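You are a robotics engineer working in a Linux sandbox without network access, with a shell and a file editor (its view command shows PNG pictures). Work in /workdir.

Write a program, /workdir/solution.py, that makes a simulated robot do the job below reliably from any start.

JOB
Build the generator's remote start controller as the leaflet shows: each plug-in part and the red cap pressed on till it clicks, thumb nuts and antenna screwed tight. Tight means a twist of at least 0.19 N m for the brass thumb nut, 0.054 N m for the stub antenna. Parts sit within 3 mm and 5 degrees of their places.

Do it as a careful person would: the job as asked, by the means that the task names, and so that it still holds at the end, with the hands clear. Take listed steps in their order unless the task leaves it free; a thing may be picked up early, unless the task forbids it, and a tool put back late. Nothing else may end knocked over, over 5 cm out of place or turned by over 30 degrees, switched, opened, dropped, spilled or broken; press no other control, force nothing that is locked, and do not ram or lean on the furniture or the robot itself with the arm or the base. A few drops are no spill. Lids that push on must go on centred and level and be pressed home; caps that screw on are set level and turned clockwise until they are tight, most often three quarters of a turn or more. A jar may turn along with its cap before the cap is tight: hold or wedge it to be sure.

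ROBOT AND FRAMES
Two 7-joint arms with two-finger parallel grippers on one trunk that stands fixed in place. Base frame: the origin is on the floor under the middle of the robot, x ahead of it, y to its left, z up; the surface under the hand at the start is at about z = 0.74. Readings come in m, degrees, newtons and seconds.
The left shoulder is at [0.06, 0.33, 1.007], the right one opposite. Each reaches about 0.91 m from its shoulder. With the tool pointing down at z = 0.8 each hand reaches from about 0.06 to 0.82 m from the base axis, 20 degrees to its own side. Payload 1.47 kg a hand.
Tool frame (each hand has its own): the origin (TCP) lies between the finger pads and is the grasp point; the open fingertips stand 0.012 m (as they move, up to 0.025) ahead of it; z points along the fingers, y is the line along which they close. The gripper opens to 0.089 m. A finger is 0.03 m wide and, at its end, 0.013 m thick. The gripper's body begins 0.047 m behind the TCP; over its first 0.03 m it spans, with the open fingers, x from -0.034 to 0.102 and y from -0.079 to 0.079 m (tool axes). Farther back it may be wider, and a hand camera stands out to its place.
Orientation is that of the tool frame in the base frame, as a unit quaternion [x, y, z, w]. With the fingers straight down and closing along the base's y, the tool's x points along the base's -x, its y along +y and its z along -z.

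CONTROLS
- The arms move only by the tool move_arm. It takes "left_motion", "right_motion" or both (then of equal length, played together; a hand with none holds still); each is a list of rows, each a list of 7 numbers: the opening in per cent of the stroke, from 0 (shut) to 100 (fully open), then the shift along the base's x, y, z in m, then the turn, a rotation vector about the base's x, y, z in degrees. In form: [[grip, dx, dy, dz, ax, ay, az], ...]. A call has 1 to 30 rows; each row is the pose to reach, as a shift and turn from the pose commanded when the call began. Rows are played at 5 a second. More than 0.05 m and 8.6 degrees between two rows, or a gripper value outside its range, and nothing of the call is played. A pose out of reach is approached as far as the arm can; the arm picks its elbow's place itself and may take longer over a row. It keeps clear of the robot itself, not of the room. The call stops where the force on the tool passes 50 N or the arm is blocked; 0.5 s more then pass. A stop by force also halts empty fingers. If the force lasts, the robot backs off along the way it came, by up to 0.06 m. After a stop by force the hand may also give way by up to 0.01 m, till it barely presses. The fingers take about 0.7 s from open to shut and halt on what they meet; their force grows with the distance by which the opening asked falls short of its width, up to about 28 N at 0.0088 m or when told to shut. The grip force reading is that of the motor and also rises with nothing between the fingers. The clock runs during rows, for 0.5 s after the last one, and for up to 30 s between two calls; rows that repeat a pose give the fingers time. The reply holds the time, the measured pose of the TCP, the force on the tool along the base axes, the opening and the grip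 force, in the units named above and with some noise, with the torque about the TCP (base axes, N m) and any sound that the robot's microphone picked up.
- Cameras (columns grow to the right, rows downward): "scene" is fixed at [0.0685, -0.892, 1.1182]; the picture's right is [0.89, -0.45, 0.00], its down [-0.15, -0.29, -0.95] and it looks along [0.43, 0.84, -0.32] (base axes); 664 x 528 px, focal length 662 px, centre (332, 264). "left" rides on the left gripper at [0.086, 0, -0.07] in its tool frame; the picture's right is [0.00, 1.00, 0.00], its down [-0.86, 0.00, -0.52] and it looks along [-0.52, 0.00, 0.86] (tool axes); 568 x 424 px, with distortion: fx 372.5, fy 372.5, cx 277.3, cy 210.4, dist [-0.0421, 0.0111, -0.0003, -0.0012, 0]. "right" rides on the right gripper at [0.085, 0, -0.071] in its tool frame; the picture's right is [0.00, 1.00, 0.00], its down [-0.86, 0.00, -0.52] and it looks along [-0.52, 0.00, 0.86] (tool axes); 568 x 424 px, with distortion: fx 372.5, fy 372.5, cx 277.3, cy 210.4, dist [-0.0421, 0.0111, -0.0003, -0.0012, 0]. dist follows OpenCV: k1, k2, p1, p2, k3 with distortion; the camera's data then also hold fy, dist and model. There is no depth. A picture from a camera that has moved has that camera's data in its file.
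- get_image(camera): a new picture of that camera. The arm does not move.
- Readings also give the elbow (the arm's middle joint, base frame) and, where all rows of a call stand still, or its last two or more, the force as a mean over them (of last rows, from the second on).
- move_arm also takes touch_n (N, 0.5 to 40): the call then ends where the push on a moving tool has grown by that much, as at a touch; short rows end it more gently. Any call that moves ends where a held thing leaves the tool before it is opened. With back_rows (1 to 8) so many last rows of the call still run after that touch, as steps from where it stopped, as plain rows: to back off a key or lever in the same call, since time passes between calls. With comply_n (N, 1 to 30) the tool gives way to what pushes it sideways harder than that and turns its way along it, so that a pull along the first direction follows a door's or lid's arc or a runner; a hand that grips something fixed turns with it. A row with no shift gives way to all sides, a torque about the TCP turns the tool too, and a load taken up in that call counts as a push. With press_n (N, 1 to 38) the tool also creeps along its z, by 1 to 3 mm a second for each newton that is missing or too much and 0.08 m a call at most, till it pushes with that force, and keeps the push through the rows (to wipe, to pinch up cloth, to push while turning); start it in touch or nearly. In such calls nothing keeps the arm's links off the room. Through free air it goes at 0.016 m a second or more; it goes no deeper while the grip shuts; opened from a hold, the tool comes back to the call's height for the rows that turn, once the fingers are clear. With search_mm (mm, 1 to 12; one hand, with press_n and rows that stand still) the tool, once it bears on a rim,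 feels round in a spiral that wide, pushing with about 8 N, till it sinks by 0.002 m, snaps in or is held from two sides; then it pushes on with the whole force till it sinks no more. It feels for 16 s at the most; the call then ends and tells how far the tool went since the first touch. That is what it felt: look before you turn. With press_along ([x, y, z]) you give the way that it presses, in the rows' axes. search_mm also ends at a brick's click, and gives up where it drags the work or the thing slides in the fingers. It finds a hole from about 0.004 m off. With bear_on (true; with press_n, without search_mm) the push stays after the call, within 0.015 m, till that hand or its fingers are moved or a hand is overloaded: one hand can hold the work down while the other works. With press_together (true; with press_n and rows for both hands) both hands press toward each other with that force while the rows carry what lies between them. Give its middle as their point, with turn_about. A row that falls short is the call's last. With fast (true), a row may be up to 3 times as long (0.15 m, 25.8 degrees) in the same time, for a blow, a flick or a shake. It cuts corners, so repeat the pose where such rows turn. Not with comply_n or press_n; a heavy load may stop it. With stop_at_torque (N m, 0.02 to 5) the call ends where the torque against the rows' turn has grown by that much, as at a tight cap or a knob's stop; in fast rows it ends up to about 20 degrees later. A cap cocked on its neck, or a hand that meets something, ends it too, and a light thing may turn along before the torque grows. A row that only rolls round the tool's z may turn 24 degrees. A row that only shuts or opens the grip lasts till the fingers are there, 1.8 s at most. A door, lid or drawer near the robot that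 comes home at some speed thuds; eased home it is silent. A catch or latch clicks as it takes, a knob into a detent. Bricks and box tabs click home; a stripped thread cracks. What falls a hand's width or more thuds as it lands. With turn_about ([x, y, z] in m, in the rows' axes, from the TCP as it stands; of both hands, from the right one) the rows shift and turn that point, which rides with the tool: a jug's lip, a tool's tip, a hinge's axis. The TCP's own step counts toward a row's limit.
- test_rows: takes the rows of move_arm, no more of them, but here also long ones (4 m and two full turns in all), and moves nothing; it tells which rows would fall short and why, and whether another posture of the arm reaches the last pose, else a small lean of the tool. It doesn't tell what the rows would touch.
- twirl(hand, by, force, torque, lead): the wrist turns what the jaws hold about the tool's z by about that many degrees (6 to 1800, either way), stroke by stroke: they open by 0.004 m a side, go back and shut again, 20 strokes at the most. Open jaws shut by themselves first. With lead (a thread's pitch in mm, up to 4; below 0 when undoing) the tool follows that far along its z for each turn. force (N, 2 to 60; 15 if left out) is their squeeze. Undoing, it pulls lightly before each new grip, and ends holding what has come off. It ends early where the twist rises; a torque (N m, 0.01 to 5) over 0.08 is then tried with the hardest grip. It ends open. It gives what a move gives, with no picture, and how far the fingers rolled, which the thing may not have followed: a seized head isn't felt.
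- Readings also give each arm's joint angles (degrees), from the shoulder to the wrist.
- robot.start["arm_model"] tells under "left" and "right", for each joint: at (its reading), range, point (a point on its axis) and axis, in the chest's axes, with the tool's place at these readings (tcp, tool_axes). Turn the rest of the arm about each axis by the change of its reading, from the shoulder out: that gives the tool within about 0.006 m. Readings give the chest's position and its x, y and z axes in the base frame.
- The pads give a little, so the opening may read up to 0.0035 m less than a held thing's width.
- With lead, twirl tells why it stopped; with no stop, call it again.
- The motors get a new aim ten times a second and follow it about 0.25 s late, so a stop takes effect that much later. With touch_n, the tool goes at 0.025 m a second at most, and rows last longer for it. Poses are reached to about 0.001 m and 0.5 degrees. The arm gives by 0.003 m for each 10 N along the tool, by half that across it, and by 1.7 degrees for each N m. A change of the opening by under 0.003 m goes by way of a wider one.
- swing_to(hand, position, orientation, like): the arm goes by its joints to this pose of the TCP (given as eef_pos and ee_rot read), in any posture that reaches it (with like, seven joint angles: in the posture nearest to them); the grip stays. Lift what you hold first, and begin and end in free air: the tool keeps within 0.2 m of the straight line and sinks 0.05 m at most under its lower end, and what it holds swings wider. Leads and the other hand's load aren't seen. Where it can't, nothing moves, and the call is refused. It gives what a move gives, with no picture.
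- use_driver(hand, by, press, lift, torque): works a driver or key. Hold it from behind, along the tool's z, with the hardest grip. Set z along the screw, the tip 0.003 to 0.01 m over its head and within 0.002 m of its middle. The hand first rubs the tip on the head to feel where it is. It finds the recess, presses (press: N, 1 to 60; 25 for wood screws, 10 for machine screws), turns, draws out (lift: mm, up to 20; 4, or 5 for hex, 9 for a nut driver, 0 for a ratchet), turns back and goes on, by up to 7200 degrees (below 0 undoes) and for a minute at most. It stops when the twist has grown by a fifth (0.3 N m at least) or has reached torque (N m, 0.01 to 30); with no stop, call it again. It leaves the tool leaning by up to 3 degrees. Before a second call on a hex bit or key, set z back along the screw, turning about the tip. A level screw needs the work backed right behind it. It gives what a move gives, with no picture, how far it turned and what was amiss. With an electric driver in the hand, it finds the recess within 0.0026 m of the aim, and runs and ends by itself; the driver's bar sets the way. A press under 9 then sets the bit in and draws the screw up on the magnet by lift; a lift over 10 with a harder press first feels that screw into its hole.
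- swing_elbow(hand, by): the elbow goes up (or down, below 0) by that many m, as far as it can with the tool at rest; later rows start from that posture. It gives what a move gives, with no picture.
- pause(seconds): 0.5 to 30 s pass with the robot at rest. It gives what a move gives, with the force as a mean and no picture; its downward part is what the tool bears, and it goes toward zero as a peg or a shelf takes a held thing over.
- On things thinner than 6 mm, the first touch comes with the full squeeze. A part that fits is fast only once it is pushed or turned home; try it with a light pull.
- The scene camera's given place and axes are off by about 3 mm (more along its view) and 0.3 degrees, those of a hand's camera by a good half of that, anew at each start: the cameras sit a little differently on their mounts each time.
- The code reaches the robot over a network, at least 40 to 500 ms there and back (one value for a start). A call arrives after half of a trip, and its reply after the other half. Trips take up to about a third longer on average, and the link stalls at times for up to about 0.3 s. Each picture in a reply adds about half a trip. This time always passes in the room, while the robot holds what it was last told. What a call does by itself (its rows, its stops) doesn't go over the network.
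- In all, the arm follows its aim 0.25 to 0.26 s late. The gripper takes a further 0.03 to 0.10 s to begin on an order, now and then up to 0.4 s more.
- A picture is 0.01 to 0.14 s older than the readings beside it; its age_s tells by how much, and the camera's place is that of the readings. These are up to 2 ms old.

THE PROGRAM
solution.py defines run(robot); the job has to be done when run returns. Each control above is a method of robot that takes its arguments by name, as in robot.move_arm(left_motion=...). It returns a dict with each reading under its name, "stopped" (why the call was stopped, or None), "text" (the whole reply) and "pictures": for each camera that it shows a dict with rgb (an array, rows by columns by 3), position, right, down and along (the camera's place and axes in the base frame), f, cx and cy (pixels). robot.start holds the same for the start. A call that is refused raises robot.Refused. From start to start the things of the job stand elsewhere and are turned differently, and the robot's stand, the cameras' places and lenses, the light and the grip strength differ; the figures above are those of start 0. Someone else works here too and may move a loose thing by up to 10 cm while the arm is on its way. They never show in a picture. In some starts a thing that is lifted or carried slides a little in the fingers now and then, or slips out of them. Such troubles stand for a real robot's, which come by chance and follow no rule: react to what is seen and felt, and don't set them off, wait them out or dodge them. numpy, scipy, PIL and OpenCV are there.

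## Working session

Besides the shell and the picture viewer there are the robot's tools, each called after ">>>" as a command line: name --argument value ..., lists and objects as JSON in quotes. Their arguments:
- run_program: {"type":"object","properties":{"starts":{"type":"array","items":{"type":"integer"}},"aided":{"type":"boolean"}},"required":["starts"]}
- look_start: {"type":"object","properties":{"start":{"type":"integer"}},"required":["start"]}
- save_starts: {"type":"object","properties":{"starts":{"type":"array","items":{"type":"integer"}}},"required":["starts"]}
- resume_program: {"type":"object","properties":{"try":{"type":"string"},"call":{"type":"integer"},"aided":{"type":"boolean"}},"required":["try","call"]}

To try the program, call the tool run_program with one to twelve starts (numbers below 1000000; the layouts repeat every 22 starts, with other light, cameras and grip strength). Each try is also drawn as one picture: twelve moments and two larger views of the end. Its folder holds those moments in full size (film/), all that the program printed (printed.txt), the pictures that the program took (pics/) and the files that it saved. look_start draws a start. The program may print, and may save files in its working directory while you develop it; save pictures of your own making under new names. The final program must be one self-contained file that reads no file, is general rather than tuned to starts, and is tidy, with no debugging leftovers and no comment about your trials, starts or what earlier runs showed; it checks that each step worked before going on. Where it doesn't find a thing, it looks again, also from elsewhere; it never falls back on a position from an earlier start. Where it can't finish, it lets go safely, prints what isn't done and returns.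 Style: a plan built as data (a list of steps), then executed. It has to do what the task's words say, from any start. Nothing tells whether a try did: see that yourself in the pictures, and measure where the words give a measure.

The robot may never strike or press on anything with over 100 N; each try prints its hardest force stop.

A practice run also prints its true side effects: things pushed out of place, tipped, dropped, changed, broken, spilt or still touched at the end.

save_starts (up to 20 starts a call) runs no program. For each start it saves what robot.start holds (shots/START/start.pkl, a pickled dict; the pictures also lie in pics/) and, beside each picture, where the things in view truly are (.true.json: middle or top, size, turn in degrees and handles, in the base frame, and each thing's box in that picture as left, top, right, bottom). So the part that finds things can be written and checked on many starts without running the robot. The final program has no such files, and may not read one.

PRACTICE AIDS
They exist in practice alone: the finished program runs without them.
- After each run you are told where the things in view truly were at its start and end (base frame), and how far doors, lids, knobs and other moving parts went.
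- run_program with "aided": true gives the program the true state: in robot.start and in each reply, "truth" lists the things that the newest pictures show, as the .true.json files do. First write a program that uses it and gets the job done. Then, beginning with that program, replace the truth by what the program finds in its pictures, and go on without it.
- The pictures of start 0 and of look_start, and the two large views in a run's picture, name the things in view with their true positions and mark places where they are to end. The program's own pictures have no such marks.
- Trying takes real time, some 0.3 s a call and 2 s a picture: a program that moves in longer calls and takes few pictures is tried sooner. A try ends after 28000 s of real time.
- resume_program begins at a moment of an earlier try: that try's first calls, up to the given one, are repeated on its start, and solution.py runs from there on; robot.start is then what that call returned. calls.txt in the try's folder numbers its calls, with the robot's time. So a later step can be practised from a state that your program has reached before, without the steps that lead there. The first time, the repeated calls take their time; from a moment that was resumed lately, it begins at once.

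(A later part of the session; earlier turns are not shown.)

```bash
cd /workdir; cat src/n_job.py
```

```text
# ---------------------------------------------------------------- the job

# action: how the thing goes on; host and seat (mm): where; entry (mm): how far above its seat it first meets the host;
# lean: how far the tool may lean on it; torque (N m): how tight it is screwed
Step = collections.namedtuple('Step', 'action kind host seat entry lean torque', defaults=(0, None))

PLAN = [
    Step('set_on', BOARD, BASE, (0, 0, POST_TOP), 19),
    *[Step('screw', NUT, BASE, (a * BOARD_STUD, 0, POST_TOP + BOARD_TOP), 17, torque=0.27) for a in SIDES],
    *[Step('plug', FUSES[colour], BOARD, (x, 0, SOCKET_TOP), 11.2, 55) for colour, x in FUSE_X.items()],
    *[Step('plug', BLOCKS[colour], BOARD, (x, FRONT_Y, SOCKET_TOP), 7.6, 15) for colour, x in BLOCK_X.items()],
    *[Step('plug', MODULES[colour], BOARD, (x, FRONT_Y, SOCKET_TOP), 7.2, 15) for colour, x in MODULE_X.items()],
    *[Step('plug', RELAY, BOARD, (x, RELAY_Y, SOCKET_TOP), 8, 15) for x in RELAY_X],
    Step('set_on', COVER, BASE, (0, 0, PLATE_TOP), 21, 35),
    *[Step('screw', NUT, BASE, (a * EAR_STUD, 0, PLATE_TOP + EAR_TOP), 17, torque=0.27) for a in SIDES],
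    Step('plug', CAP, COVER, (*CAP_STEM, 75), 10, 10),
    Step('screw', ANTENNA, COVER, (*ANTENNA_STUD, 72.8), 11, torque=0.085),
]


class Job(Hands):
    """Carries out the steps of the plan."""
    TRIES = 6
    THREAD = 7 * MM

    def seat(self, step):
        return self.the(step.host).T @ shift(*np.multiply(step.seat, MM))

    def goals(self, step):
        """The poses in which the thing may be let go."""
        return shift(z=self.THREAD * (step.kind is NUT) + 2 * MM * step.kind.large) @ self.seat(step) @ step.kind.symmetries

    def choose(self, kind):
        """The loose thing of a kind that is the easiest to take; it is looked for if none is known."""
        for stops in (self.SWEEP, self.SECOND_SWEEP, None):
            things = [thing for thing in self.things if thing.kind is kind and not thing.fitted]
            if things:
                return min(things, key=lambda thing: tilt_of(thing.T) / 100 + distance(thing.T, self.the(BASE).T))
            if stops:
                self.search_everywhere(stops)
        raise Trouble(f'no {kind.name} was found')

    def in_the_way(self, step):
        """The loose parts that lie where a step needs room."""
        if step.action == 'plug' and step.kind is not CAP:
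            return [thing for thing in self.neighbours(Thing(step.kind, self.seat(step)), 0.015) if thing.kind is not step.kind]
        return [thing for thing in self.neighbours(Thing(step.kind, self.seat(step)), 0.02) if thing.kind is not step.kind
                and thing.centre[2] > self.seat(step)[2, 3] - 0.03]

    def fetch(self, step):
        """Clears the seat and takes the thing, after laying it better if need be; returns the grip."""
        for _ in range(12):
            blockers = self.in_the_way(step)
            thing = blockers[0] if blockers else self.choose(step.kind)
            self.inspect(thing)
            if blockers:
                self.set_aside(thing)
            elif thing.kind is step.kind:
                grip = self.plan_direct(thing, step)
                if grip:
                    self.take(thing, grip)
                    return grip
                if thing.kind.large:
                    raise Trouble(f'the {thing.name} is out of reach')
                self.set_aside(thing, self.goals(step), step.lean)
        raise Trouble(f'the {step.kind.name} could not be laid so as to be gripped')

    def plan_direct(self, thing, step):
        if any(self.lies_on(other, thing) for other in self.neighbours(thing, 3 * MM)) and not thing.kind.large:
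            return None
        arms = [arm for arm in self.arms if arm.side * thing.centre[1] > -0.2]
        grip = direct_grip(arms, self.terrain(thing), thing, self.goals(step), step.lean)
        return grip if grip and grip.firmness > FIRM else None

    def aim(self, step, grip):
        """Brings the load just over its seat, measuring both on the way; returns the pose that it is to take."""
        arm, host = grip.arm, self.the(step.host)
        spin = pose((inv(self.seat(step)) @ grip.goal)[:3, :3])
        clear = max(step.entry * MM + 0.008, 0.025)
        if step.kind is COVER:
            clear = 0.065
        self.bring(arm, self.seat(step) @ spin, clear + 0.012)
        arm.move(shift(z=clear) @ self.seat(step) @ spin @ inv(arm.hold), speed=0.08, rest=1)
        view = arm.picture()
        self.check_load(arm)
        self.measure_hold(arm, view)
        goal = self.seat(step) @ spin
        arm.settle(shift(z=step.entry * MM + 0.003) @ goal @ inv(arm.hold), speed=0.06)
        return goal

    def height(self, arm, goal):
        """How far the load is above a pose."""
        self.check_load(arm)
        return arm.load.T[2, 3] - goal[2, 3]

    def lower(self, arm, goal, touch):
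        arm.move(shift(z=-0.003) @ goal @ inv(arm.hold), speed=0.015, touch_n=touch)

    def set_on(self, step, grip):
        """Lowers the board or the cover over its studs."""
        arm, goal = grip.arm, self.aim(step, grip)
        self.lower(arm, goal, 4)
        if self.height(arm, goal) > 2.5 * MM:
            arm.press(10, search_mm=4)
        if self.height(arm, goal) > 2.5 * MM:
            raise Trouble(f'the {step.kind.name} did not go over its studs')
        thing = arm.load
        self.release(arm, 3 * MM)
        thing.T = goal
        self.inspect(thing)
        return thing

    def plug(self, step, grip):
        """Presses a part into its socket till it clicks."""
        arm, goal = grip.arm, self.aim(step, grip)
        arm.clicked = False
        self.lower(arm, goal, 3)
        if not arm.clicked:
            arm.press(30, search_mm=4)
        if not arm.clicked:
            raise Trouble(f'the {step.kind.name} did not click')
        thing = arm.load
        self.release(arm, 2 * MM)
        thing.T = goal
        return thing

    def roll_range(self, arm, tool, width):
        """How many degrees the open fingers can roll either way from a pose: counter-clockwise and clockwise."""
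        terrain, limits = self.terrain(), []
        for side in (1, -1):
            angles = np.arange(0, 100, 2)
            tools = np.array([nudge(tool, [0, 0, 0, 0, 0, math.radians(side * a)]) for a in angles])
            free = terrain.room(apply(tools, finger_sweep(width, 2)), 3, FINE) > 1.9 * MM
            free &= terrain.room(apply(tools, palm_outline(width)), 1, (3,)) > 2.9 * MM
            free &= np.abs(arm.joints[6] - side * angles) < 165
            limits.append(angles[max(np.argmin(np.r_[free, False]) - 1, 0)])
        return limits

    def screw(self, step, grip):
        """Sets a nut or the antenna on its stud and turns it tight."""
        arm, goal = grip.arm, self.aim(step, grip)
        self.lower(arm, goal, 3)
        if self.height(arm, goal) > self.THREAD + 2.5 * MM:
            arm.press(8, search_mm=3)
        if self.height(arm, goal) > self.THREAD + 2.5 * MM:
            raise Trouble(f'the {step.kind.name} did not go over its stud')
        thing, width = arm.load, arm.gap
        tool = pose(align(arm.tool[:3, 2], -Z) @ arm.tool[:3, :3], arm.tool[:3, 3])
        tool[:2, 3] = (goal @ inv(arm.hold))[:2, 3]
        back, forth = self.roll_range(arm, tool, round(width / MM))
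        wide, squeeze = width + 5 * MM, width - 4 * MM
        rolled = lambda degrees: nudge(tool, [0, 0, 0, 0, 0, math.radians(degrees)])
        arm.move(rolled(-forth), stop_at_torque=0.1)
        arm.set_opening(wide)
        span = back + forth
        rolls = np.linspace(0, -math.radians(span), 1 + math.ceil(span / 23))
        angles = np.r_[rolls, rolls[-1], rolls[::-1]]
        openings = np.where(np.arange(len(angles)) <= len(rolls), squeeze, wide)
        repeats = 30 // len(angles)
        for _ in range(math.ceil(13 * 360 / span / repeats)):
            arm.move(rolled(back))
            arm.play(np.tile(angles[:, None] * np.r_[0, 0, 0, Z], (repeats, 1)), np.tile(openings, repeats), stop_at_torque=0.37 * step.torque)
            if arm.stopped:
                break
        for _ in range(5):
            arm.set_opening(wide)
            arm.move(rolled(min(back, 20) - 2))
            arm.call('twirl', hand=arm.name, by=min(span, 40) - 6, force=15, torque=step.torque)
            if 'rose to the torque' in arm.text:
                break
        else:
            raise Trouble(f'the {step.kind.name} did not get tight')
        arm.load, thing.T = None, goal
        arm.set_opening(wide)
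        self.withdraw(arm)
        return thing

    def recover(self, trouble):
        """Gets the hands empty and clear after some trouble, and looks for what has gone missing."""
        for arm in self.arms:
            if arm.tool[2, 3] < self.table + 0.2:
                self.withdraw(arm)
            if arm.load:
                self.check_load(arm)
                self.lay_load_down(arm)
        if isinstance(trouble, Lost):
            self.things.remove(trouble.thing)
            self.search_around(np.r_[trouble.thing.centre[:2], self.table])

    def lay_load_down(self, arm):
        thing = arm.load
        spot = self.free_spots(thing)[arm][0][0]
        self.put_down(arm, shift(*spot) @ laid_down(thing.kind, thing.T))

    def finish(self):
        """Leaves the hands empty and clear."""
        try:
            self.recover(None)
            for arm in self.arms:
                self.park(arm)
        except Trouble as trouble:
            print(f'The arms are not parked: {trouble}')

    def carry_out(self, step):
        trouble = None
        for _ in range(self.TRIES):
            try:
                if trouble:
                    self.recover(trouble)
                getattr(self, step.action)(step, self.fetch(step)).fitted = True
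                return
            except Trouble as next_trouble:
                trouble = next_trouble
                print(f'{step.kind.name}: {trouble}')
        raise trouble


def run(robot):
    job, left = Job(robot), list(PLAN)
    try:
        job.survey()
        while left:
            job.carry_out(left[0])
            left.pop(0)
    except Trouble as trouble:
        print(f'Stopped: {trouble}. Not done: ' + ', '.join(step.kind.name for step in left))
    job.finish()
```

```bash
cd /workdir; cat src/m_hands.py
```

```text
# ---------------------------------------------------------------- taking things and putting them down

class Hands(Eyes):
    """Picks things up and puts them down."""
    HOVER = 45 * MM

    def free_spots(self, thing):
        """For each arm, level places with room around them, each with its worth; the last is for both arms."""
        terrain, cover = self.terrain(thing), self.the(COVER)
        points = GRID[::5, ::5].reshape(-1, 3) + self.table * Z
        points = [points[self.on_table(points, 0.06)]]
        if self.the(TRAY):
            points.append(apply(self.the(TRAY).T, MM * np.array([(x, y, TRAY_TOP) for x in (-70, 0, 70) for y in (-39, 39)])))
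        if cover and cover.fitted:
            points.append(apply(cover.T, MM * np.array([(x, y, COVER_TOP) for x in (-10, 10) for y in (-50, 50)])))
        points, ring = np.vstack(points), np.array([heading(a) for a in range(0, 360, 30)])
        rises = [terrain.height(points[:, None] + radius * ring, 22).max(1) - points[:, 2] for radius in (0.012, 0.035, 0.06, 0.085)]
        room = -0.3 * sum(rise > 3 * MM for rise in rises) - 0.5 * (rises[1] > 0.5 * MM)
        room[rises[0] > 0.5 * MM] = -np.inf
        outs = {arm: points[:, :2] - arm.kinematics.shoulder[:2] for arm in self.arms}
        reaches = {arm: np.linalg.norm(out, axis=1) for arm, out in outs.items()}
        shared = np.argmax(0.02 * room - np.maximum(*reaches.values()))
        spots = {}
        for arm, out in outs.items():
            worth = room - 5 * np.maximum(np.abs(reaches[arm] - 0.45) - 0.05, 0) - 0.5 * np.abs(np.arctan2(out[:, 1], out[:, 0]))
            spots[arm] = []
            while len(spots[arm]) < 3 and np.isfinite(worth.max()):
                spots[arm].append((points[worth.argmax()], worth.max()))
                worth[np.linalg.norm(points - points[worth.argmax()], axis=1) < 0.07] = -np.inf
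            spots[arm].append((points[shared], room[shared] - 0.3))
        return spots

    def plan_staging(self, thing, goals, most_lean):
        arguments = self.arms, self.terrain(thing), thing, self.free_spots(thing), goals, most_lean
        grip = staging_grip(*arguments, rough=False)
        if not grip or grip.firmness < FIRM or grip.slack < 2 * MM:
            options = filter(None, [grip, staging_grip(*arguments, rough=True)])
            grip = max(options, key=lambda grip: grip.firmness + min(grip.slack / (3 * MM), 1), default=None)
        return grip

    def neighbours(self, thing, reach):
        """The loose parts that come within a distance of a thing, the nearest first."""
        points = apply(thing.T, thing.shape.outside[::4])
        gaps = {other: np.linalg.norm(apply(other.T, other.shape.outside[::4])[:, None, :2] - points[:, :2], axis=2).min()
                for other in self.lying(thing) if not (other.fitted or other.kind.large) and distance(other.T, thing.T) < 0.3}
        return sorted([other for other in gaps if gaps[other] < reach], key=gaps.get)

    def lies_on(self, other, thing):
        points = apply(thing.T, thing.shape.outside[::2])
        return other.centre[2] > thing.centre[2] + 3 * MM and np.mean(Terrain(0.0, [other]).height(points) > points[:, 2]) > 0.08

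    def set_aside(self, thing, goals=(), most_lean=0, depth=2):
        """Lays a part that has been measured on a free spot, or else the part that is in its way."""
        covered = [other for other in self.neighbours(thing, 3 * MM) if self.lies_on(other, thing)]
        grip = None if covered and depth else self.plan_staging(thing, goals, most_lean)
        if grip:
            thing.moves += 1
            self.take(thing, grip)
            self.put_down(grip.arm, grip.goal)
            return
        in_the_way = covered or self.neighbours(thing, 0.025)
        if not (in_the_way and depth):
            raise Trouble(f'the {thing.name} cannot be gripped where it lies')
        self.inspect(in_the_way[0])
        self.set_aside(in_the_way[0], depth=depth - 1)

    def take(self, thing, grip):
        """Closes the fingers on a thing and lifts it."""
        arm, tool = grip.arm, grip.start @ grip.pose
        out = unit(Z - tool[2, 1] * tool[:3, 1])
        rise = apply(thing.T, thing.shape.corners)[:, 2].max() - apply(tool, finger_sweep(round(grip.width / MM), 2))[:, 2].min()
        near = shift(*min(rise + 4 * MM, 20 * MM) * out) @ tool
        if abs(arm.opening - grip.width - 2 * grip.slack) > MM:
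            arm.set_opening(grip.width + 2 * grip.slack)
        self.approach(arm, shift(z=max(0.025, rise - 0.012)) @ near, tool)
        if not self.still_there(thing, arm.picture()):
            raise Lost(thing)
        arm.settle(near, touch_n=6 if rise > 0.03 else None)
        arm.move(tool, speed=0.025, touch_n=5)
        if distance(arm.tool, tool) > 2.5 * MM:
            raise Trouble(f'the fingers met something on their way down to the {thing.name}')
        arm.set_opening(0)
        if not -6 * MM < arm.gap - grip.width < 3 * MM or arm.gap < 3 * MM:
            arm.set_opening(grip.width + 2 * grip.slack)
            raise Trouble(f'the fingers did not close on the {thing.name} as they should')
        arm.load, arm.hold = thing, inv(grip.pose)
        arm.hold[:3, 3] += (inv(arm.tool) @ tool)[:3, 3] * (1, 0, 1)
        arm.move_by(self.HOVER * Z, speed=0.08)
        self.check_load(arm)

    def check_load(self, arm):
        """Makes sure that the fingers still hold their load."""
        thing = arm.load
        thing.T = arm.tool @ arm.hold
        if arm.gap < 3 * MM:
            arm.load = None
            raise Lost(thing)

    def bring(self, arm, goal, above):
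        """Carries the load to some height above a pose."""
        self.approach(arm, shift(z=above) @ goal @ inv(arm.hold), goal @ inv(arm.hold))
        self.check_load(arm)

    def put_down(self, arm, goal):
        """Lowers the load till it bears, and lets go."""
        self.bring(arm, goal, 0.03)
        arm.move(shift(z=0.009) @ goal @ inv(arm.hold), speed=0.1)
        arm.move(shift(z=-0.004) @ goal @ inv(arm.hold), speed=0.015, touch_n=2)
        self.check_load(arm)
        self.release(arm, 3 * MM)

    def release(self, arm, slack):
        """Lets go of the load and lifts the fingers off it."""
        thing = arm.load
        thing.T, arm.load = arm.tool @ arm.hold, None
        arm.set_opening(arm.gap + 2 * slack)
        self.withdraw(arm)

    def withdraw(self, arm):
        arm.move_by(self.HOVER * Z, speed=0.1)

    def measure_hold(self, arm, view):
        """Updates where the load sits between the fingers."""
        sigma = np.array([1 * MM, 0.3 * MM, 0.4 * MM, 0.01, 0.03, 0.01])
        T = fit_edges(arm.load.shape, arm.tool @ arm.hold, [view], (4, 3, 2, 2), None, sigma, axes=arm.tool[:3, :3])
        arm.hold, arm.load.T = inv(arm.tool) @ T, T
```

```bash
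cd /workdir; cat src/a_geom.py src/b_shape.py
```

```text
import collections
import functools
import itertools
import math
import re
from types import SimpleNamespace

import cv2
import numpy as np
from scipy import ndimage
from scipy.spatial import ConvexHull
from scipy.spatial.transform import Rotation

MM = 1e-3
X, Y, Z = np.eye(3)


# ---------------------------------------------------------------- poses

def unit(v):
    v = np.asarray(v, float)
    return v / np.maximum(np.linalg.norm(v, axis=-1, keepdims=True), 1e-12)


def rot(axis, degrees):
    return Rotation.from_rotvec(unit(axis) * math.radians(degrees)).as_matrix()


def pose(R=None, p=(0, 0, 0)):
    T = np.eye(4)
    if R is not None:
        T[:3, :3] = R
    T[:3, 3] = p
    return T


def shift(x=0.0, y=0.0, z=0.0):
    return pose(p=(x, y, z))


def turn(axis, degrees):
    return pose(rot(axis, degrees))


def inv(T):
    return np.linalg.inv(T)


def apply(T, points):
    """Points (n x 3, or one) under a pose or under a stack of poses."""
    points = np.asarray(points)
    if points.ndim == 1:
        return T[..., :3, :3] @ points + T[..., :3, 3]
    return points @ np.swapaxes(T[..., :3, :3], -1, -2) + T[..., None, :3, 3]


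def rotvec(R):
    return Rotation.from_matrix(R).as_rotvec()


def angle_between(A, B):
    """Degrees between the orientations of two poses."""
    cosine = (np.einsum('...ij,...ij->...', A[..., :3, :3], B[..., :3, :3]) - 1) / 2
    return np.degrees(np.arccos(np.clip(cosine, -1, 1)))


def distance(A, B):
    return np.linalg.norm(A[..., :3, 3] - B[..., :3, 3], axis=-1)


def tilt_of(T):
    """Degrees by which a pose's z leans from the vertical."""
    return np.degrees(np.arccos(np.clip(T[..., 2, 2], -1, 1)))


def yaw_of(T):
    return math.degrees(math.atan2(T[1, 0], T[0, 0]))


def nudge(T, step):
    """A pose shifted by step[:3] and turned about its own origin by step[3:] (outer axes)."""
    step = np.asarray(step, float)
    out = np.array(np.broadcast_to(T, step.shape[:-1] + (4, 4)))
    spin = Rotation.from_rotvec(step[..., 3:].reshape(-1, 3)).as_matrix()
    out[..., :3, :3] = spin.reshape(step.shape[:-1] + (3, 3)) @ out[..., :3, :3]
    out[..., :3, 3] += step[..., :3]
    return out


def step_between(A, B):
    return np.r_[B[:3, 3] - A[:3, 3], rotvec(B[:3, :3] @ A[:3, :3].T)]


def align(a, b):
    """The smallest rotation that takes direction a to direction b."""
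    a, b = unit(a), unit(b)
    axis = np.cross(a, b)
    if np.linalg.norm(axis) < 1e-8:
        axis = np.cross(a, X if abs(a[0]) < 0.9 else Y)
    return rot(axis, math.degrees(math.acos(np.clip(a @ b, -1, 1))))


def heading(degrees):
    return np.array([math.cos(math.radians(degrees)), math.sin(math.radians(degrees)), 0.0])


# ---------------------------------------------------------------- shapes (given in mm)

def sphere_points(count):
    k = np.arange(count)
    z = 1 - (2 * k + 1) / count
    return np.c_[np.sqrt(1 - z * z)[:, None] * np.c_[np.cos(2.4 * k), np.sin(2.4 * k)], z]


SIGHTS = sphere_points(300)


class Solid:
    """A convex solid between two level polygons. Flat ones are marks on a surface."""

    def __init__(self, lower, upper, material, smooth=False):
        n = len(lower)
        self.material = material
        self.corners = v = np.vstack([lower, upper]) * MM
        ring = np.arange(n)
        after, before = np.roll(ring, -1), np.roll(ring, 1)
        sides = unit(np.cross(v[after] - v[ring], v[ring + n] - v[ring]))
        self.normals = np.vstack([sides, -Z, Z])
        self.offsets = np.r_[np.sum(sides * v[:n], 1), -v[0, 2], v[n, 2]]
        self.faces = [[i, j, j + n, i + n] for i, j in zip(ring, after)] + [list(ring), list(ring + n)]
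        # each edge: its two corners, its two faces, and whether it shows only as an outline
        self.edges = np.vstack([np.c_[ring, after, ring, 0 * ring + n, 0 * ring],
                                np.c_[ring + n, after + n, ring, 0 * ring + n + 1, 0 * ring],
                                np.c_[ring, ring + n, before, ring, 0 * ring + smooth]])
        self.flat = np.ptp(v, axis=0).min() < 0.15 * MM

    def face_points(self, face, pitch):
        """Points spread over a face, and the area that each stands for."""
        v = self.corners[self.faces[face]]
        area = np.linalg.norm(np.cross(v, np.roll(v, -1, 0)).sum(0)) / 2
        k = np.arange(max(1, round(area / pitch ** 2)))[:, None]
        s, t = (k + 0.5) / len(k), (0.5 + 0.618034 * k) % 1
        if len(v) == 4:
            s, t = (s, t) if np.linalg.norm(v[1] - v[0]) > np.linalg.norm(v[3] - v[0]) else (t, s)
            points = (v[0] * (1 - s) + v[1] * s) * (1 - t) + (v[3] * (1 - s) + v[2] * s) * t
        else:
            radius = np.linalg.norm(v[0] - v.mean(0)) * np.sqrt(s) * (len(k) > 1)
            points = v.mean(0) + radius * (np.cos(2 * np.pi * t) * X + np.sin(2 * np.pi * t) * Y)
        return points, area / len(points)


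def box(material, width, depth, z0, z1, x=0.0, y=0.0, top=None):
    corners = np.array([(-1, -1), (1, -1), (1, 1), (-1, 1)]) / 2
    width1, depth1, x1, y1 = top or (width, depth, x, y)
    return Solid(np.c_[corners * (width, depth) + (x, y), [z0] * 4],
                 np.c_[corners * (width1, depth1) + (x1, y1), [z1] * 4], material)


def disc(material, diameter, z0, z1, x=0.0, y=0.0, top=None):
    a = np.linspace(0, 2 * np.pi, 24 if diameter > 12 else 12, endpoint=False)
    ring = np.c_[np.cos(a), np.sin(a)] / 2
    return Solid(np.c_[ring * diameter + (x, y), 0 * a + z0], np.c_[ring * (top or diameter) + (x, y), 0 * a + z1],
                 material, smooth=True)


def patch(material, width, depth, z, x=0.0, y=0.0):
    return box(material, width, depth, z, z + 0.05, x, y)


def spot(material, diameter, z, x=0.0, y=0.0):
    return disc(material, diameter, z, z + 0.05, x, y)


class Hull:
    """The planes of several placed convex solids, to tell what they hide or contain."""

    def __init__(self, placed):
        self.placed = placed
        if placed:
            normals = [s.normals @ T[:3, :3].T for s, T in placed]
            self.offsets = np.concatenate([s.offsets + n @ T[:3, 3] for n, (s, T) in zip(normals, placed)]).astype(np.float32)
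            self.normals = np.vstack(normals).astype(np.float32)
            self.first = np.cumsum([0] + [len(n) for n in normals[:-1]])

    def heights(self, points):
        return self.normals @ points.T.astype(np.float32) - self.offsets[:, None]

    def depth(self, points):
        """How deep each point lies inside (below 0: outside)."""
        if not self.placed:
            return np.full(len(points), -1.0)
        return -np.maximum.reduceat(self.heights(points), self.first).min(0)

    def hides(self, points, eye, margin=-0.1 * MM):
        """Whether the solids, grown by the margin, lie between the eye and each point."""
        if not self.placed or not len(points):
            return np.zeros(len(points), bool)
        here = self.heights(points) - np.float32(margin)
        slope = self.heights(eye[None]) - np.float32(margin) - here
        t = -here / np.where(np.abs(slope) < 1e-9, np.float32(1e-9), slope)
        enters = np.maximum.reduceat(np.where(slope < 0, t, 0), self.first)
        leaves = np.minimum.reduceat(np.where(slope >= 0, t, 1), self.first)
        return (np.maximum(enters, 0) < np.minimum(leaves, 1)).any(0)


class Shape:
    """A thing made of solids, with points along its edges and on its faces, `pitch` mm apart."""

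    def __init__(self, solids, pitch):
        self.solids, self.pitch = solids, pitch * MM
        self.bulk = [s for s in solids if not s.flat]
        self.opaque = [s for s in self.bulk if s.material != 'clear']
        self.hull = Hull([(s, np.eye(4)) for s in self.opaque])
        self.corners = np.vstack([s.corners for s in self.bulk])
        self.low, self.high = self.corners.min(0), self.corners.max(0)
        self.middle = (self.low + self.high) / 2
        self.radius = np.linalg.norm(self.corners - self.middle, axis=1).max()

    def shown_faces(self, solid):
        if solid.material == 'clear':
            return []
        if not solid.flat:
            return range(len(solid.faces))
        broad = np.abs(solid.normals[:, np.argmin(np.ptp(solid.corners, axis=0))]) > 0.9
        return np.flatnonzero(broad & (self.hull.depth(solid.corners.mean(0) + 0.3 * MM * solid.normals) < 0))

    def edges(self):
        rows = []
        for solid in self.solids:
            shown = self.shown_faces(solid)
            for i, j, f, g, outline in solid.edges:
                a, b = solid.corners[i], solid.corners[j]
                length = np.linalg.norm(b - a)
                if length > 0.5 * MM and (f in shown or g in shown):
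                    f, g = (f, g) if f in shown else (g, f)
                    lighter = (solid.normals[g] * (solid.material in ('hole', 'slot'))
                               - (solid.normals[f] + solid.normals[g]) * (solid.material == 'paper'))
                    n = max(1, round(2 * length / self.pitch))
                    facing = solid.normals[f if solid.flat else g]
                    row = np.r_[(b - a) / n, solid.normals[f], facing, lighter, outline]
                    rows += [np.r_[a + (b - a) * (k + 0.5) / n, row] for k in range(n)]
        rows = np.array(rows)
        rows = rows[self.hull.depth(rows[:, :3]) < 0.1 * MM]
        points, spans, one_side, other_side, lighter_side = np.split(rows[:, :15], 5, axis=1)
        return SimpleNamespace(points=points, spans=spans, one_side=one_side, other_side=other_side,
                               lighter_side=lighter_side, outline_only=rows[:, 15] > 0)

    def skin(self):
        marks = Hull([(s, np.eye(4)) for s in self.solids if s.flat])
        points, areas, materials = [], [], []
        for solid in self.solids:
            for face in self.shown_faces(solid):
                spread, area = solid.face_points(face, self.pitch)
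                outside = spread + 0.03 * MM * solid.normals[face]
                spread = spread[(self.hull.depth(outside) < 0) & (marks.depth(outside) < 0)]
                points.append(spread)
                areas.append(np.tile(area * solid.normals[face], (len(spread), 1)))
                materials += [solid.material] * len(spread)
        return SimpleNamespace(points=np.vstack(points), areas=np.vstack(areas), materials=np.array(materials))

    def looks(self):
        """A few hundred of the skin's points, and the area (mm2) that each shows along each of the SIGHTS."""
        skin, large = self.skin, self.radius > 0.06
        count = 900 if large else 450
        size = np.linalg.norm(skin.areas, axis=1) * (unit(skin.areas)[:, 2] > -0.5 if large else 1)
        picks, counts = np.unique(np.searchsorted(np.cumsum(size), np.linspace(0, size.sum(), count + 2)[1:-1]), return_counts=True)
        points, areas = skin.points[picks], unit(skin.areas[picks]) * counts[:, None] * size.sum() / count / MM ** 2
        shown = [np.maximum(areas @ sight, 0) * ~self.hull.hides(points, 100 * sight) for sight in SIGHTS]
        return SimpleNamespace(points=points.astype(np.float32), areas=np.array(shown, np.float32),
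                               materials=np.array([MATERIAL_INDEX[m] for m in skin.materials[picks]]))

    def outside(self):
        """Points all over the shape, to check for collisions."""
        return np.vstack([self.corners, self.edges.points[::2], self.skin.points])

    def edges_seen(self, eye):
        """The edge points that show from a place given in the shape's own frame."""
        edges = self.edges
        sight = unit(eye - edges.points)
        a, b = np.sum(sight * edges.one_side, 1), np.sum(sight * edges.other_side, 1)
        seen = np.flatnonzero(np.where(edges.outline_only, a * b < 0, np.maximum(a, b) > 0.05))
        return seen[~self.hull.hides(edges.points[seen], eye)]
```

```bash
cd /workdir; cat src/c_models.py src/e_kinds.py src/f_terrain.py
```

```text
# ---------------------------------------------------------------- the things of the job
# Each has x to the right and y away from the robot when it is in its place. A part's
# origin is the middle of the face that it rests on there.

SIDES = (-1, 1)
CORNERS = list(itertools.product(SIDES, SIDES))
PLATE_TOP, POST_TOP, SOCKET_TOP, BOARD_TOP, COVER_TOP, EAR_TOP, TRAY_TOP = 18, 28, 16.2, 2.2, 70, 3.5, 20
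BOARD_STUD, EAR_STUD = 87, 148
RELAY_X, RELAY_Y, FRONT_Y = (-66, -22, 22, 66), 46, -48
FUSE_X = {'yellow': -58, 'green': -33, 'red': 33, 'blue': 58}
BLOCK_X, BLOCK_POLES = {'green': -66, 'orange': -24}, {'green': 4, 'orange': 3}
MODULE_X = {'blue': 21, 'red': 66}
CAP_STEM, ANTENNA_STUD = (-75, -45), (80, 50)
TRAY_SLOTS = (-78, -26, 26, 78)


def base_shape():
    solids = [box('wood', 349, 199.4, 0, 12), box('grey', 230.3, 170.3, 12, PLATE_TOP), patch('yellow', 100.4, 12, 12, 0, -93.6),
              disc('metal', 4.8, POST_TOP, 35.4, -93, 62)]
    for a in SIDES:
        solids += [box('grey', 47.2, 31.2, 12, PLATE_TOP, a * 138.3), disc('metal', 4.8, PLATE_TOP, 35.2, a * EAR_STUD),
                   disc('grey', 12, PLATE_TOP, POST_TOP, a * BOARD_STUD), disc('metal', 5, POST_TOP, 43.1, a * BOARD_STUD),
                   patch('hole', 1.8, 147.8, PLATE_TOP + 0.3, a * 110.45), patch('hole', 207.6, 1.8, PLATE_TOP + 0.3, 0, a * 80.45)]
    for a, b in CORNERS:
        solids += [disc('grey', 12, PLATE_TOP, POST_TOP, a * 93, b * 62), spot('metal', 5.8, PLATE_TOP, a * 40, b * 55)]
    return Shape(solids, 9)


def board_shape():
    top = SOCKET_TOP
    solids = [box('pcb', 199.8, 139.3, 0, BOARD_TOP), box('metal', 24, 26, BOARD_TOP, 30)]
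    solids += [spot('any', 8, BOARD_TOP, x, y) for x, y in ((-BOARD_STUD, 0), (BOARD_STUD, 0), (-93, 62))]
    for x in RELAY_X:
        solids += [box('cream', 27.5, 29.8, BOARD_TOP, top, x, RELAY_Y)]
        solids += [patch('hole', 5.6, 2.2, top, x + a * 5.6, RELAY_Y + b * 7) for a, b in CORNERS]
    for colour, x in FUSE_X.items():
        solids += [box('black', 13.2, 31, BOARD_TOP, top, x)]
        for b in SIDES:
            solids += [box(colour, 13.2, 1.7, BOARD_TOP, top, x, b * 16.35), patch('hole', 2.3, 9, top, x, b * 8)]
    for colour, x in BLOCK_X.items():
        width = 7.6 * BLOCK_POLES[colour]
        solids += [box(colour, width + 7.7, 17.8, BOARD_TOP, top, x, FRONT_Y), patch('hole', width - 3, 9.2, top, x, FRONT_Y)]
    for x in MODULE_X.values():
        solids += [box('black', 39.7, 27.7, BOARD_TOP, top, x, FRONT_Y),
                   patch('hole', 25.7, 2.9, top, x, FRONT_Y + 8), patch('hole', 15.6, 2.9, top, x, FRONT_Y - 8)]
    return Shape(solids, 6)


def cover_shape():
    top = COVER_TOP
    solids = [box('clear', 228, 168, 0, top), box('grey', 68.3, 16.1, top, 89.3),
              disc('yellow', 42, top, 74.9, *CAP_STEM), disc('black', 7.7, 74.9, 84.4, *CAP_STEM),
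              disc('brass', 13, top, 72.8, *ANTENNA_STUD), disc('brass', 5, 72.8, 81.1, *ANTENNA_STUD)]
    for a in SIDES:
        solids += [box('grey', 228, 2, 0, 6, 0, a * 83), box('grey', 2, 164, 0, 6, a * 113),
                   box('grey', 47.8, 30, 0, EAR_TOP, a * 137.9), spot('hole', 8, EAR_TOP, a * EAR_STUD)]
    return Shape(solids, 6)


def tray_shape():
    solids = [box('wood', 220, 220, 2, TRAY_TOP)]
    for x in TRAY_SLOTS:
        solids += [patch('slot', 17.3, 16.9, TRAY_TOP, x, 75), patch('slot', 2.7, 25.8, TRAY_TOP, x)]
    for x, width, depth in ((-80, 28.1, 9.3), (-28, 20.3, 9.3), (23, 25.6, 19.1), (80, 25.6, 19.1)):
        solids += [patch('slot', width, depth, TRAY_TOP, x, -75)]
    return Shape(solids, 10)


def peg_board_shape():
    pegs = [(x, -30) for x in (-84, -28, 28, 84)] + [(-50, 30), (50, 30)]
    return Shape([box('wood', 220, 120, 1, 18)] + [disc('wood', 4.5, 18, 26, *p) for p in pegs], 10)


def leaflet_shape():
    return Shape([box('paper', 424, 210, 0, 264, 0, 105, top=(424, 4, 0, 160))], 24)


def relay_shape():
    return Shape([box('black', 21.6, 27.6, 2.8, 31.7), box('cream', 22.3, 28.3, 0, 2.8), patch('black', 19, 25, -0.05),
                  patch('metal', 16, 14, 31.7)] + [box('metal', 5, 1, -8, 0, a * 5.6, b * 7) for a, b in CORNERS], 4)


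def fuse_shape(colour):
    return Shape([box(colour, 7, 28.4, 0, 18.4), box(colour, 9.1, 29.2, 18.4, 21.5)]
                 + [box('metal', 0.9, 8.2, -11.2, 0, 0, b * 8) for b in SIDES], 3.5)


def block_shape(colour):
    poles = BLOCK_POLES[colour]
    solids = [box(colour, 7.6 * poles - 0.2, 14.9, 0, 17.2), box(colour, 7.6 * poles - 4.2, 7.6, -7.6, 0)]
    for x in 7.6 * (np.arange(poles) - (poles - 1) / 2):
        solids += [spot('metal', 5, 17.2, x, 2), box('black', 4.7, 0.05, 4.4, 11.3, x, -7.475)]
    return Shape(solids, 3.5)


def module_shape(colour):
    on_top = {'blue': [box('metal', 18, 17.7, 9.4, 13.2, -6)],
              'red': [box('black', 12, 16, 9.4, 13.1, -8), disc('cream', 9.9, 9.4, 13.2, 9)]}
    return Shape([box('black', 31, 22.6, 0, 7.8), box(colour, 36, 26, 7.8, 9.4), box('metal', 24, 1.4, -7.2, 0, 0, 8),
                  box('metal', 14, 1.4, -7.2, 0, 0, -8)] + on_top[colour], 3.5)


def nut_shape():
    return Shape([disc('brass', 14, 0, 3.8), disc('brass', 24.4, 3.8, 13.6), spot('hole', 6.4, 13.6), spot('hole', 6.4, -0.05)], 3.5)


def cap_shape():
    return Shape([disc('red', 20, 0, 12), disc('red', 37.8, 12, 19), disc('red', 37.8, 19, 24, top=18), spot('hole', 8, -0.05)], 4.5)


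def antenna_shape():
    return Shape([disc('black', 14, 0, 22), disc('black', 14, 22, 27.5, top=9.7), disc('black', 9.7, 27.5, 85, top=8.2)], 4)


def fingertip(gap):
    """How far the fingertips stand ahead of the TCP at an opening."""
    return (math.sqrt(55 ** 2 - (gap / MM / 2 - 8.9) ** 2) - 30) * MM


@functools.cache
def fingers_shape(gap_mm):
    tip, solids = fingertip(gap_mm * MM) / MM, []
    for b in SIDES:
        y = gap_mm / 2
        solids += [box('black', 31, 7, tip - 38, tip, 0, b * (y + 3.5)), box('black', 15, 6, tip - 38, tip - 3, 0, b * (y + 10))]
    return Shape(solids, 4)


def knuckles(gap_mm):
    tip, y = fingertip(gap_mm * MM) / MM, gap_mm / 2
    return [box('black', 30, 32, tip - 70, tip - 33, 0, b * (y + 16), top=(30, 15, 0, b * (y + 7.5))) for b in SIDES]


@functools.cache
def palm_shape(gap_mm):
    """The gripper behind its fingers, with the camera and the wrist."""
    solids = [box('grey', 76, 96, -155, -45, top=(65, 104, -1.5, 0)), disc('grey', 78, -270, -155), box('black', 16, 176, -86, -40),
              box('black', 26, 38, -120, -80, -44), box('black', 38, 28, -97, -64, 93), box('black', 40, 12, -120, -88, 55)]
    return Shape(solids + knuckles(gap_mm), 11)


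@functools.cache
def palm_outline(gap_mm):
    """Points on the front of the gripper's body, about 10 mm apart."""
    points = palm_shape(10 * math.ceil(gap_mm / 10)).outside
    points = points[points[:, 2] > -0.13]
    return points[np.unique(np.round(points / (14 * MM)), axis=0, return_index=True)[1]]


@functools.cache
def gripper_outline(gap_mm):
    return np.vstack([fingers_shape(gap_mm).outside[::4], palm_shape(10 * math.ceil(gap_mm / 10)).outside[::2]])

# ---------------------------------------------------------------- kinds of things

class Kind:
    """A kind of thing.

    key: the material it is spotted by; folds: in how many turns about z it looks the same; level: the height at
    which a large thing is sought; handle: the solid to hold it by, with the fingers above `floor`."""

    def __init__(self, name, shape, key, folds=1, count=1, level=0, handle=None, floor=-1e3):
        self.name, self.shape, self.key, self.count = name, shape, key, count
        self.level, self.handle, self.floor = level * MM, handle, floor * MM
        self.large, self.round = shape.radius > 0.06, folds > 2
        self.symmetries = np.array([turn(Z, 360 * k / folds) for k in range(folds)])

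    def key_point(self):
        """The middle of what shows of the key material."""
        skin = self.shape.skin
        weights = (skin.materials == self.key) * np.maximum(skin.areas[:, 2], 0)
        return weights @ skin.points / weights.sum() if self.large else self.shape.middle

    def handle_points(self):
        solids = self.shape.bulk if self.handle is None else [self.shape.solids[self.handle]]
        shape = Shape(solids, 4)
        return np.vstack([shape.corners, shape.edges.points[::2], shape.skin.points])

    def weight_point(self):
        return np.average([s.corners.mean(0) for s in self.shape.bulk], 0, [ConvexHull(s.corners).volume for s in self.shape.bulk])

    def footing(self, down):
        """How far inside its points of support it has its weight when it lies with `down` downward."""
        points = (self.shape.corners - self.weight_point) @ align(down, -Z).T
        feet = points[points[:, 2] < points[:, 2].min() + 0.1 * MM, :2]
        return (feet @ np.array([heading(a)[:2] for a in range(0, 360, 5)]).T).max(0).min()

    def rests(self):
        """The orientations in which it stays put on a level surface, the upright one first."""
        downs = ConvexHull(self.shape.corners).equations[:, :3]
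        footings, kept = [self.footing(down) for down in downs], []
        for down, footing in sorted(zip(downs, footings), key=lambda pair: -pair[1]):
            down = np.round(down) if np.abs(down).max() > 0.9997 else down
            down = np.array([np.hypot(*down[:2]), 0, down[2]]) if self.round else down
            if footing > 0.3 * MM and all((self.symmetries[:, :3, :3] @ known @ down).max() < 0.98 for known in kept):
                kept.append(down)
        return np.array([pose(align(down, -Z)) for down in sorted(kept, key=lambda down: down[2])])


BASE = Kind('base', base_shape(), 'grey', level=15)
TRAY = Kind('tray', tray_shape(), 'wood', level=18)
PEG_BOARD = Kind('peg board', peg_board_shape(), 'wood', level=16)
LEAFLET = Kind('leaflet', leaflet_shape(), 'paper')
BOARD = Kind('circuit board', board_shape(), 'pcb', level=9, handle=1, floor=SOCKET_TOP + 1.5)
COVER = Kind('clear cover', cover_shape(), 'yellow', handle=1, floor=COVER_TOP + 2)
FUSES = {c: Kind(f'{c} blade fuse', fuse_shape(c), c, folds=2) for c in FUSE_X}
BLOCKS = {c: Kind(f'{c} terminal block', block_shape(c), c) for c in BLOCK_X}
MODULES = {c: Kind(f'{c} {use} module', module_shape(c), c) for c, use in (('blue', 'wireless'), ('red', 'timer'))}
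RELAY = Kind('cube relay', relay_shape(), 'black', folds=2, count=4)
NUT = Kind('brass thumb nut', nut_shape(), 'brass', folds=24, count=4)
CAP = Kind('red mushroom cap', cap_shape(), 'red', folds=24)
ANTENNA = Kind('stub antenna', antenna_shape(), 'black', folds=24, handle=2, floor=30)
PARTS = [*FUSES.values(), *BLOCKS.values(), *MODULES.values(), RELAY, NUT, CAP, ANTENNA]

# ---------------------------------------------------------------- what stands on the table

class Thing:
    """A thing of some kind at a pose."""

    def __init__(self, kind, T):
        self.kind, self.name, self.shape, self.T = kind, kind.name, kind.shape, T
        self.fitted = False
        self.moves = 0
        self.views = []
        self.raised = None

    @property
    def centre(self):
        return apply(self.T, self.shape.middle)

    def become(self, kind):
        """Turns out to be of another kind, in the same place."""
        self.__init__(kind, self.T @ shift(*(self.shape.middle - kind.shape.middle)))

    def relief(self):
        """The thing's top over the terrain's grid: its first cell and the heights."""
        if self.raised is None or self.raised[0] is not self.T:
            corners = Terrain.cells(apply(self.T, self.shape.corners))
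            first = corners.min(0)
            tops = np.zeros(corners.max(0) - first + 1)
            for solid in self.shape.bulk:
                cells = Terrain.cells(apply(self.T, solid.corners))
                (i0, j0), (i1, j1) = cells.min(0), cells.max(0) + 1
                x, y = Terrain.ORIGIN[0] + MM * np.arange(i0, i1)[:, None], Terrain.ORIGIN[1] + MM * np.arange(j0, j1)
                normals = solid.normals @ self.T[:3, :3].T
                top, bottom = np.inf, -np.inf
                for n, offset in zip(normals, solid.offsets + normals @ self.T[:3, 3]):
                    z = (offset + 0.3 * MM * np.hypot(n[0], n[1]) - n[0] * x - n[1] * y) / (n[2] if abs(n[2]) > 1e-6 else 1e-6)
                    top, bottom = (np.minimum(top, z), bottom) if n[2] >= -1e-6 else (top, np.maximum(bottom, z))
                part = tops[i0 - first[0]:i1 - first[0], j0 - first[1]:j1 - first[1]]
                np.maximum(part, np.where(top >= bottom, top, 0), out=part)
            self.raised = self.T, first, np.round(tops / Terrain.UNIT).astype(np.int16)
        return self.raised[1:]


class Terrain:
    """The height of the table and the things on it, on a 1 mm grid, widened by several radii."""
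    ORIGIN, SIZE, UNIT = np.array([0.0, -0.85]), np.array([1200, 1700]), 0.1 * MM
    RADII = (1, 2, 3, 5, 8, 14, 22)

    def __init__(self, table, things):
        self.table = table
        heights = np.full(self.SIZE, round(table / self.UNIT), np.int16)
        for thing in things:
            (i, j), tops = thing.relief()
            part = heights[i:i + tops.shape[0], j:j + tops.shape[1]]
            np.maximum(part, tops, out=part)
        self.layers = {0: heights}
        for radius in range(1, self.RADII[-1] + 1):
            heights = cv2.dilate(heights, cv2.getStructuringElement(cv2.MORPH_CROSS if radius % 2 else cv2.MORPH_RECT, (3, 3)))
            if radius in self.RADII:
                self.layers[radius] = heights

    @classmethod
    def cells(cls, points):
        return np.clip(((points[..., :2] - cls.ORIGIN) / MM + 0.5).astype(int), 0, cls.SIZE - 1)

    def height(self, points, radius=0):
        cells = self.cells(points)
        return self.layers[radius][cells[..., 0], cells[..., 1]] * self.UNIT

    def room(self, points, steep=1.0, radii=(0, 5, 8, 14, 22)):
        """The clearance of each set of points (sets x points x 3). Room below them counts `steep` times."""
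        cells = self.cells(points) @ (self.SIZE[1], 1)
        room = np.full(points.shape[:-2], -np.inf)
        for radius in radii:
            above = (points[..., 2] - self.layers[radius].ravel()[cells] * self.UNIT).min(-1)
            room = np.maximum(room, np.minimum(radius * MM, steep * above))
        return room
```

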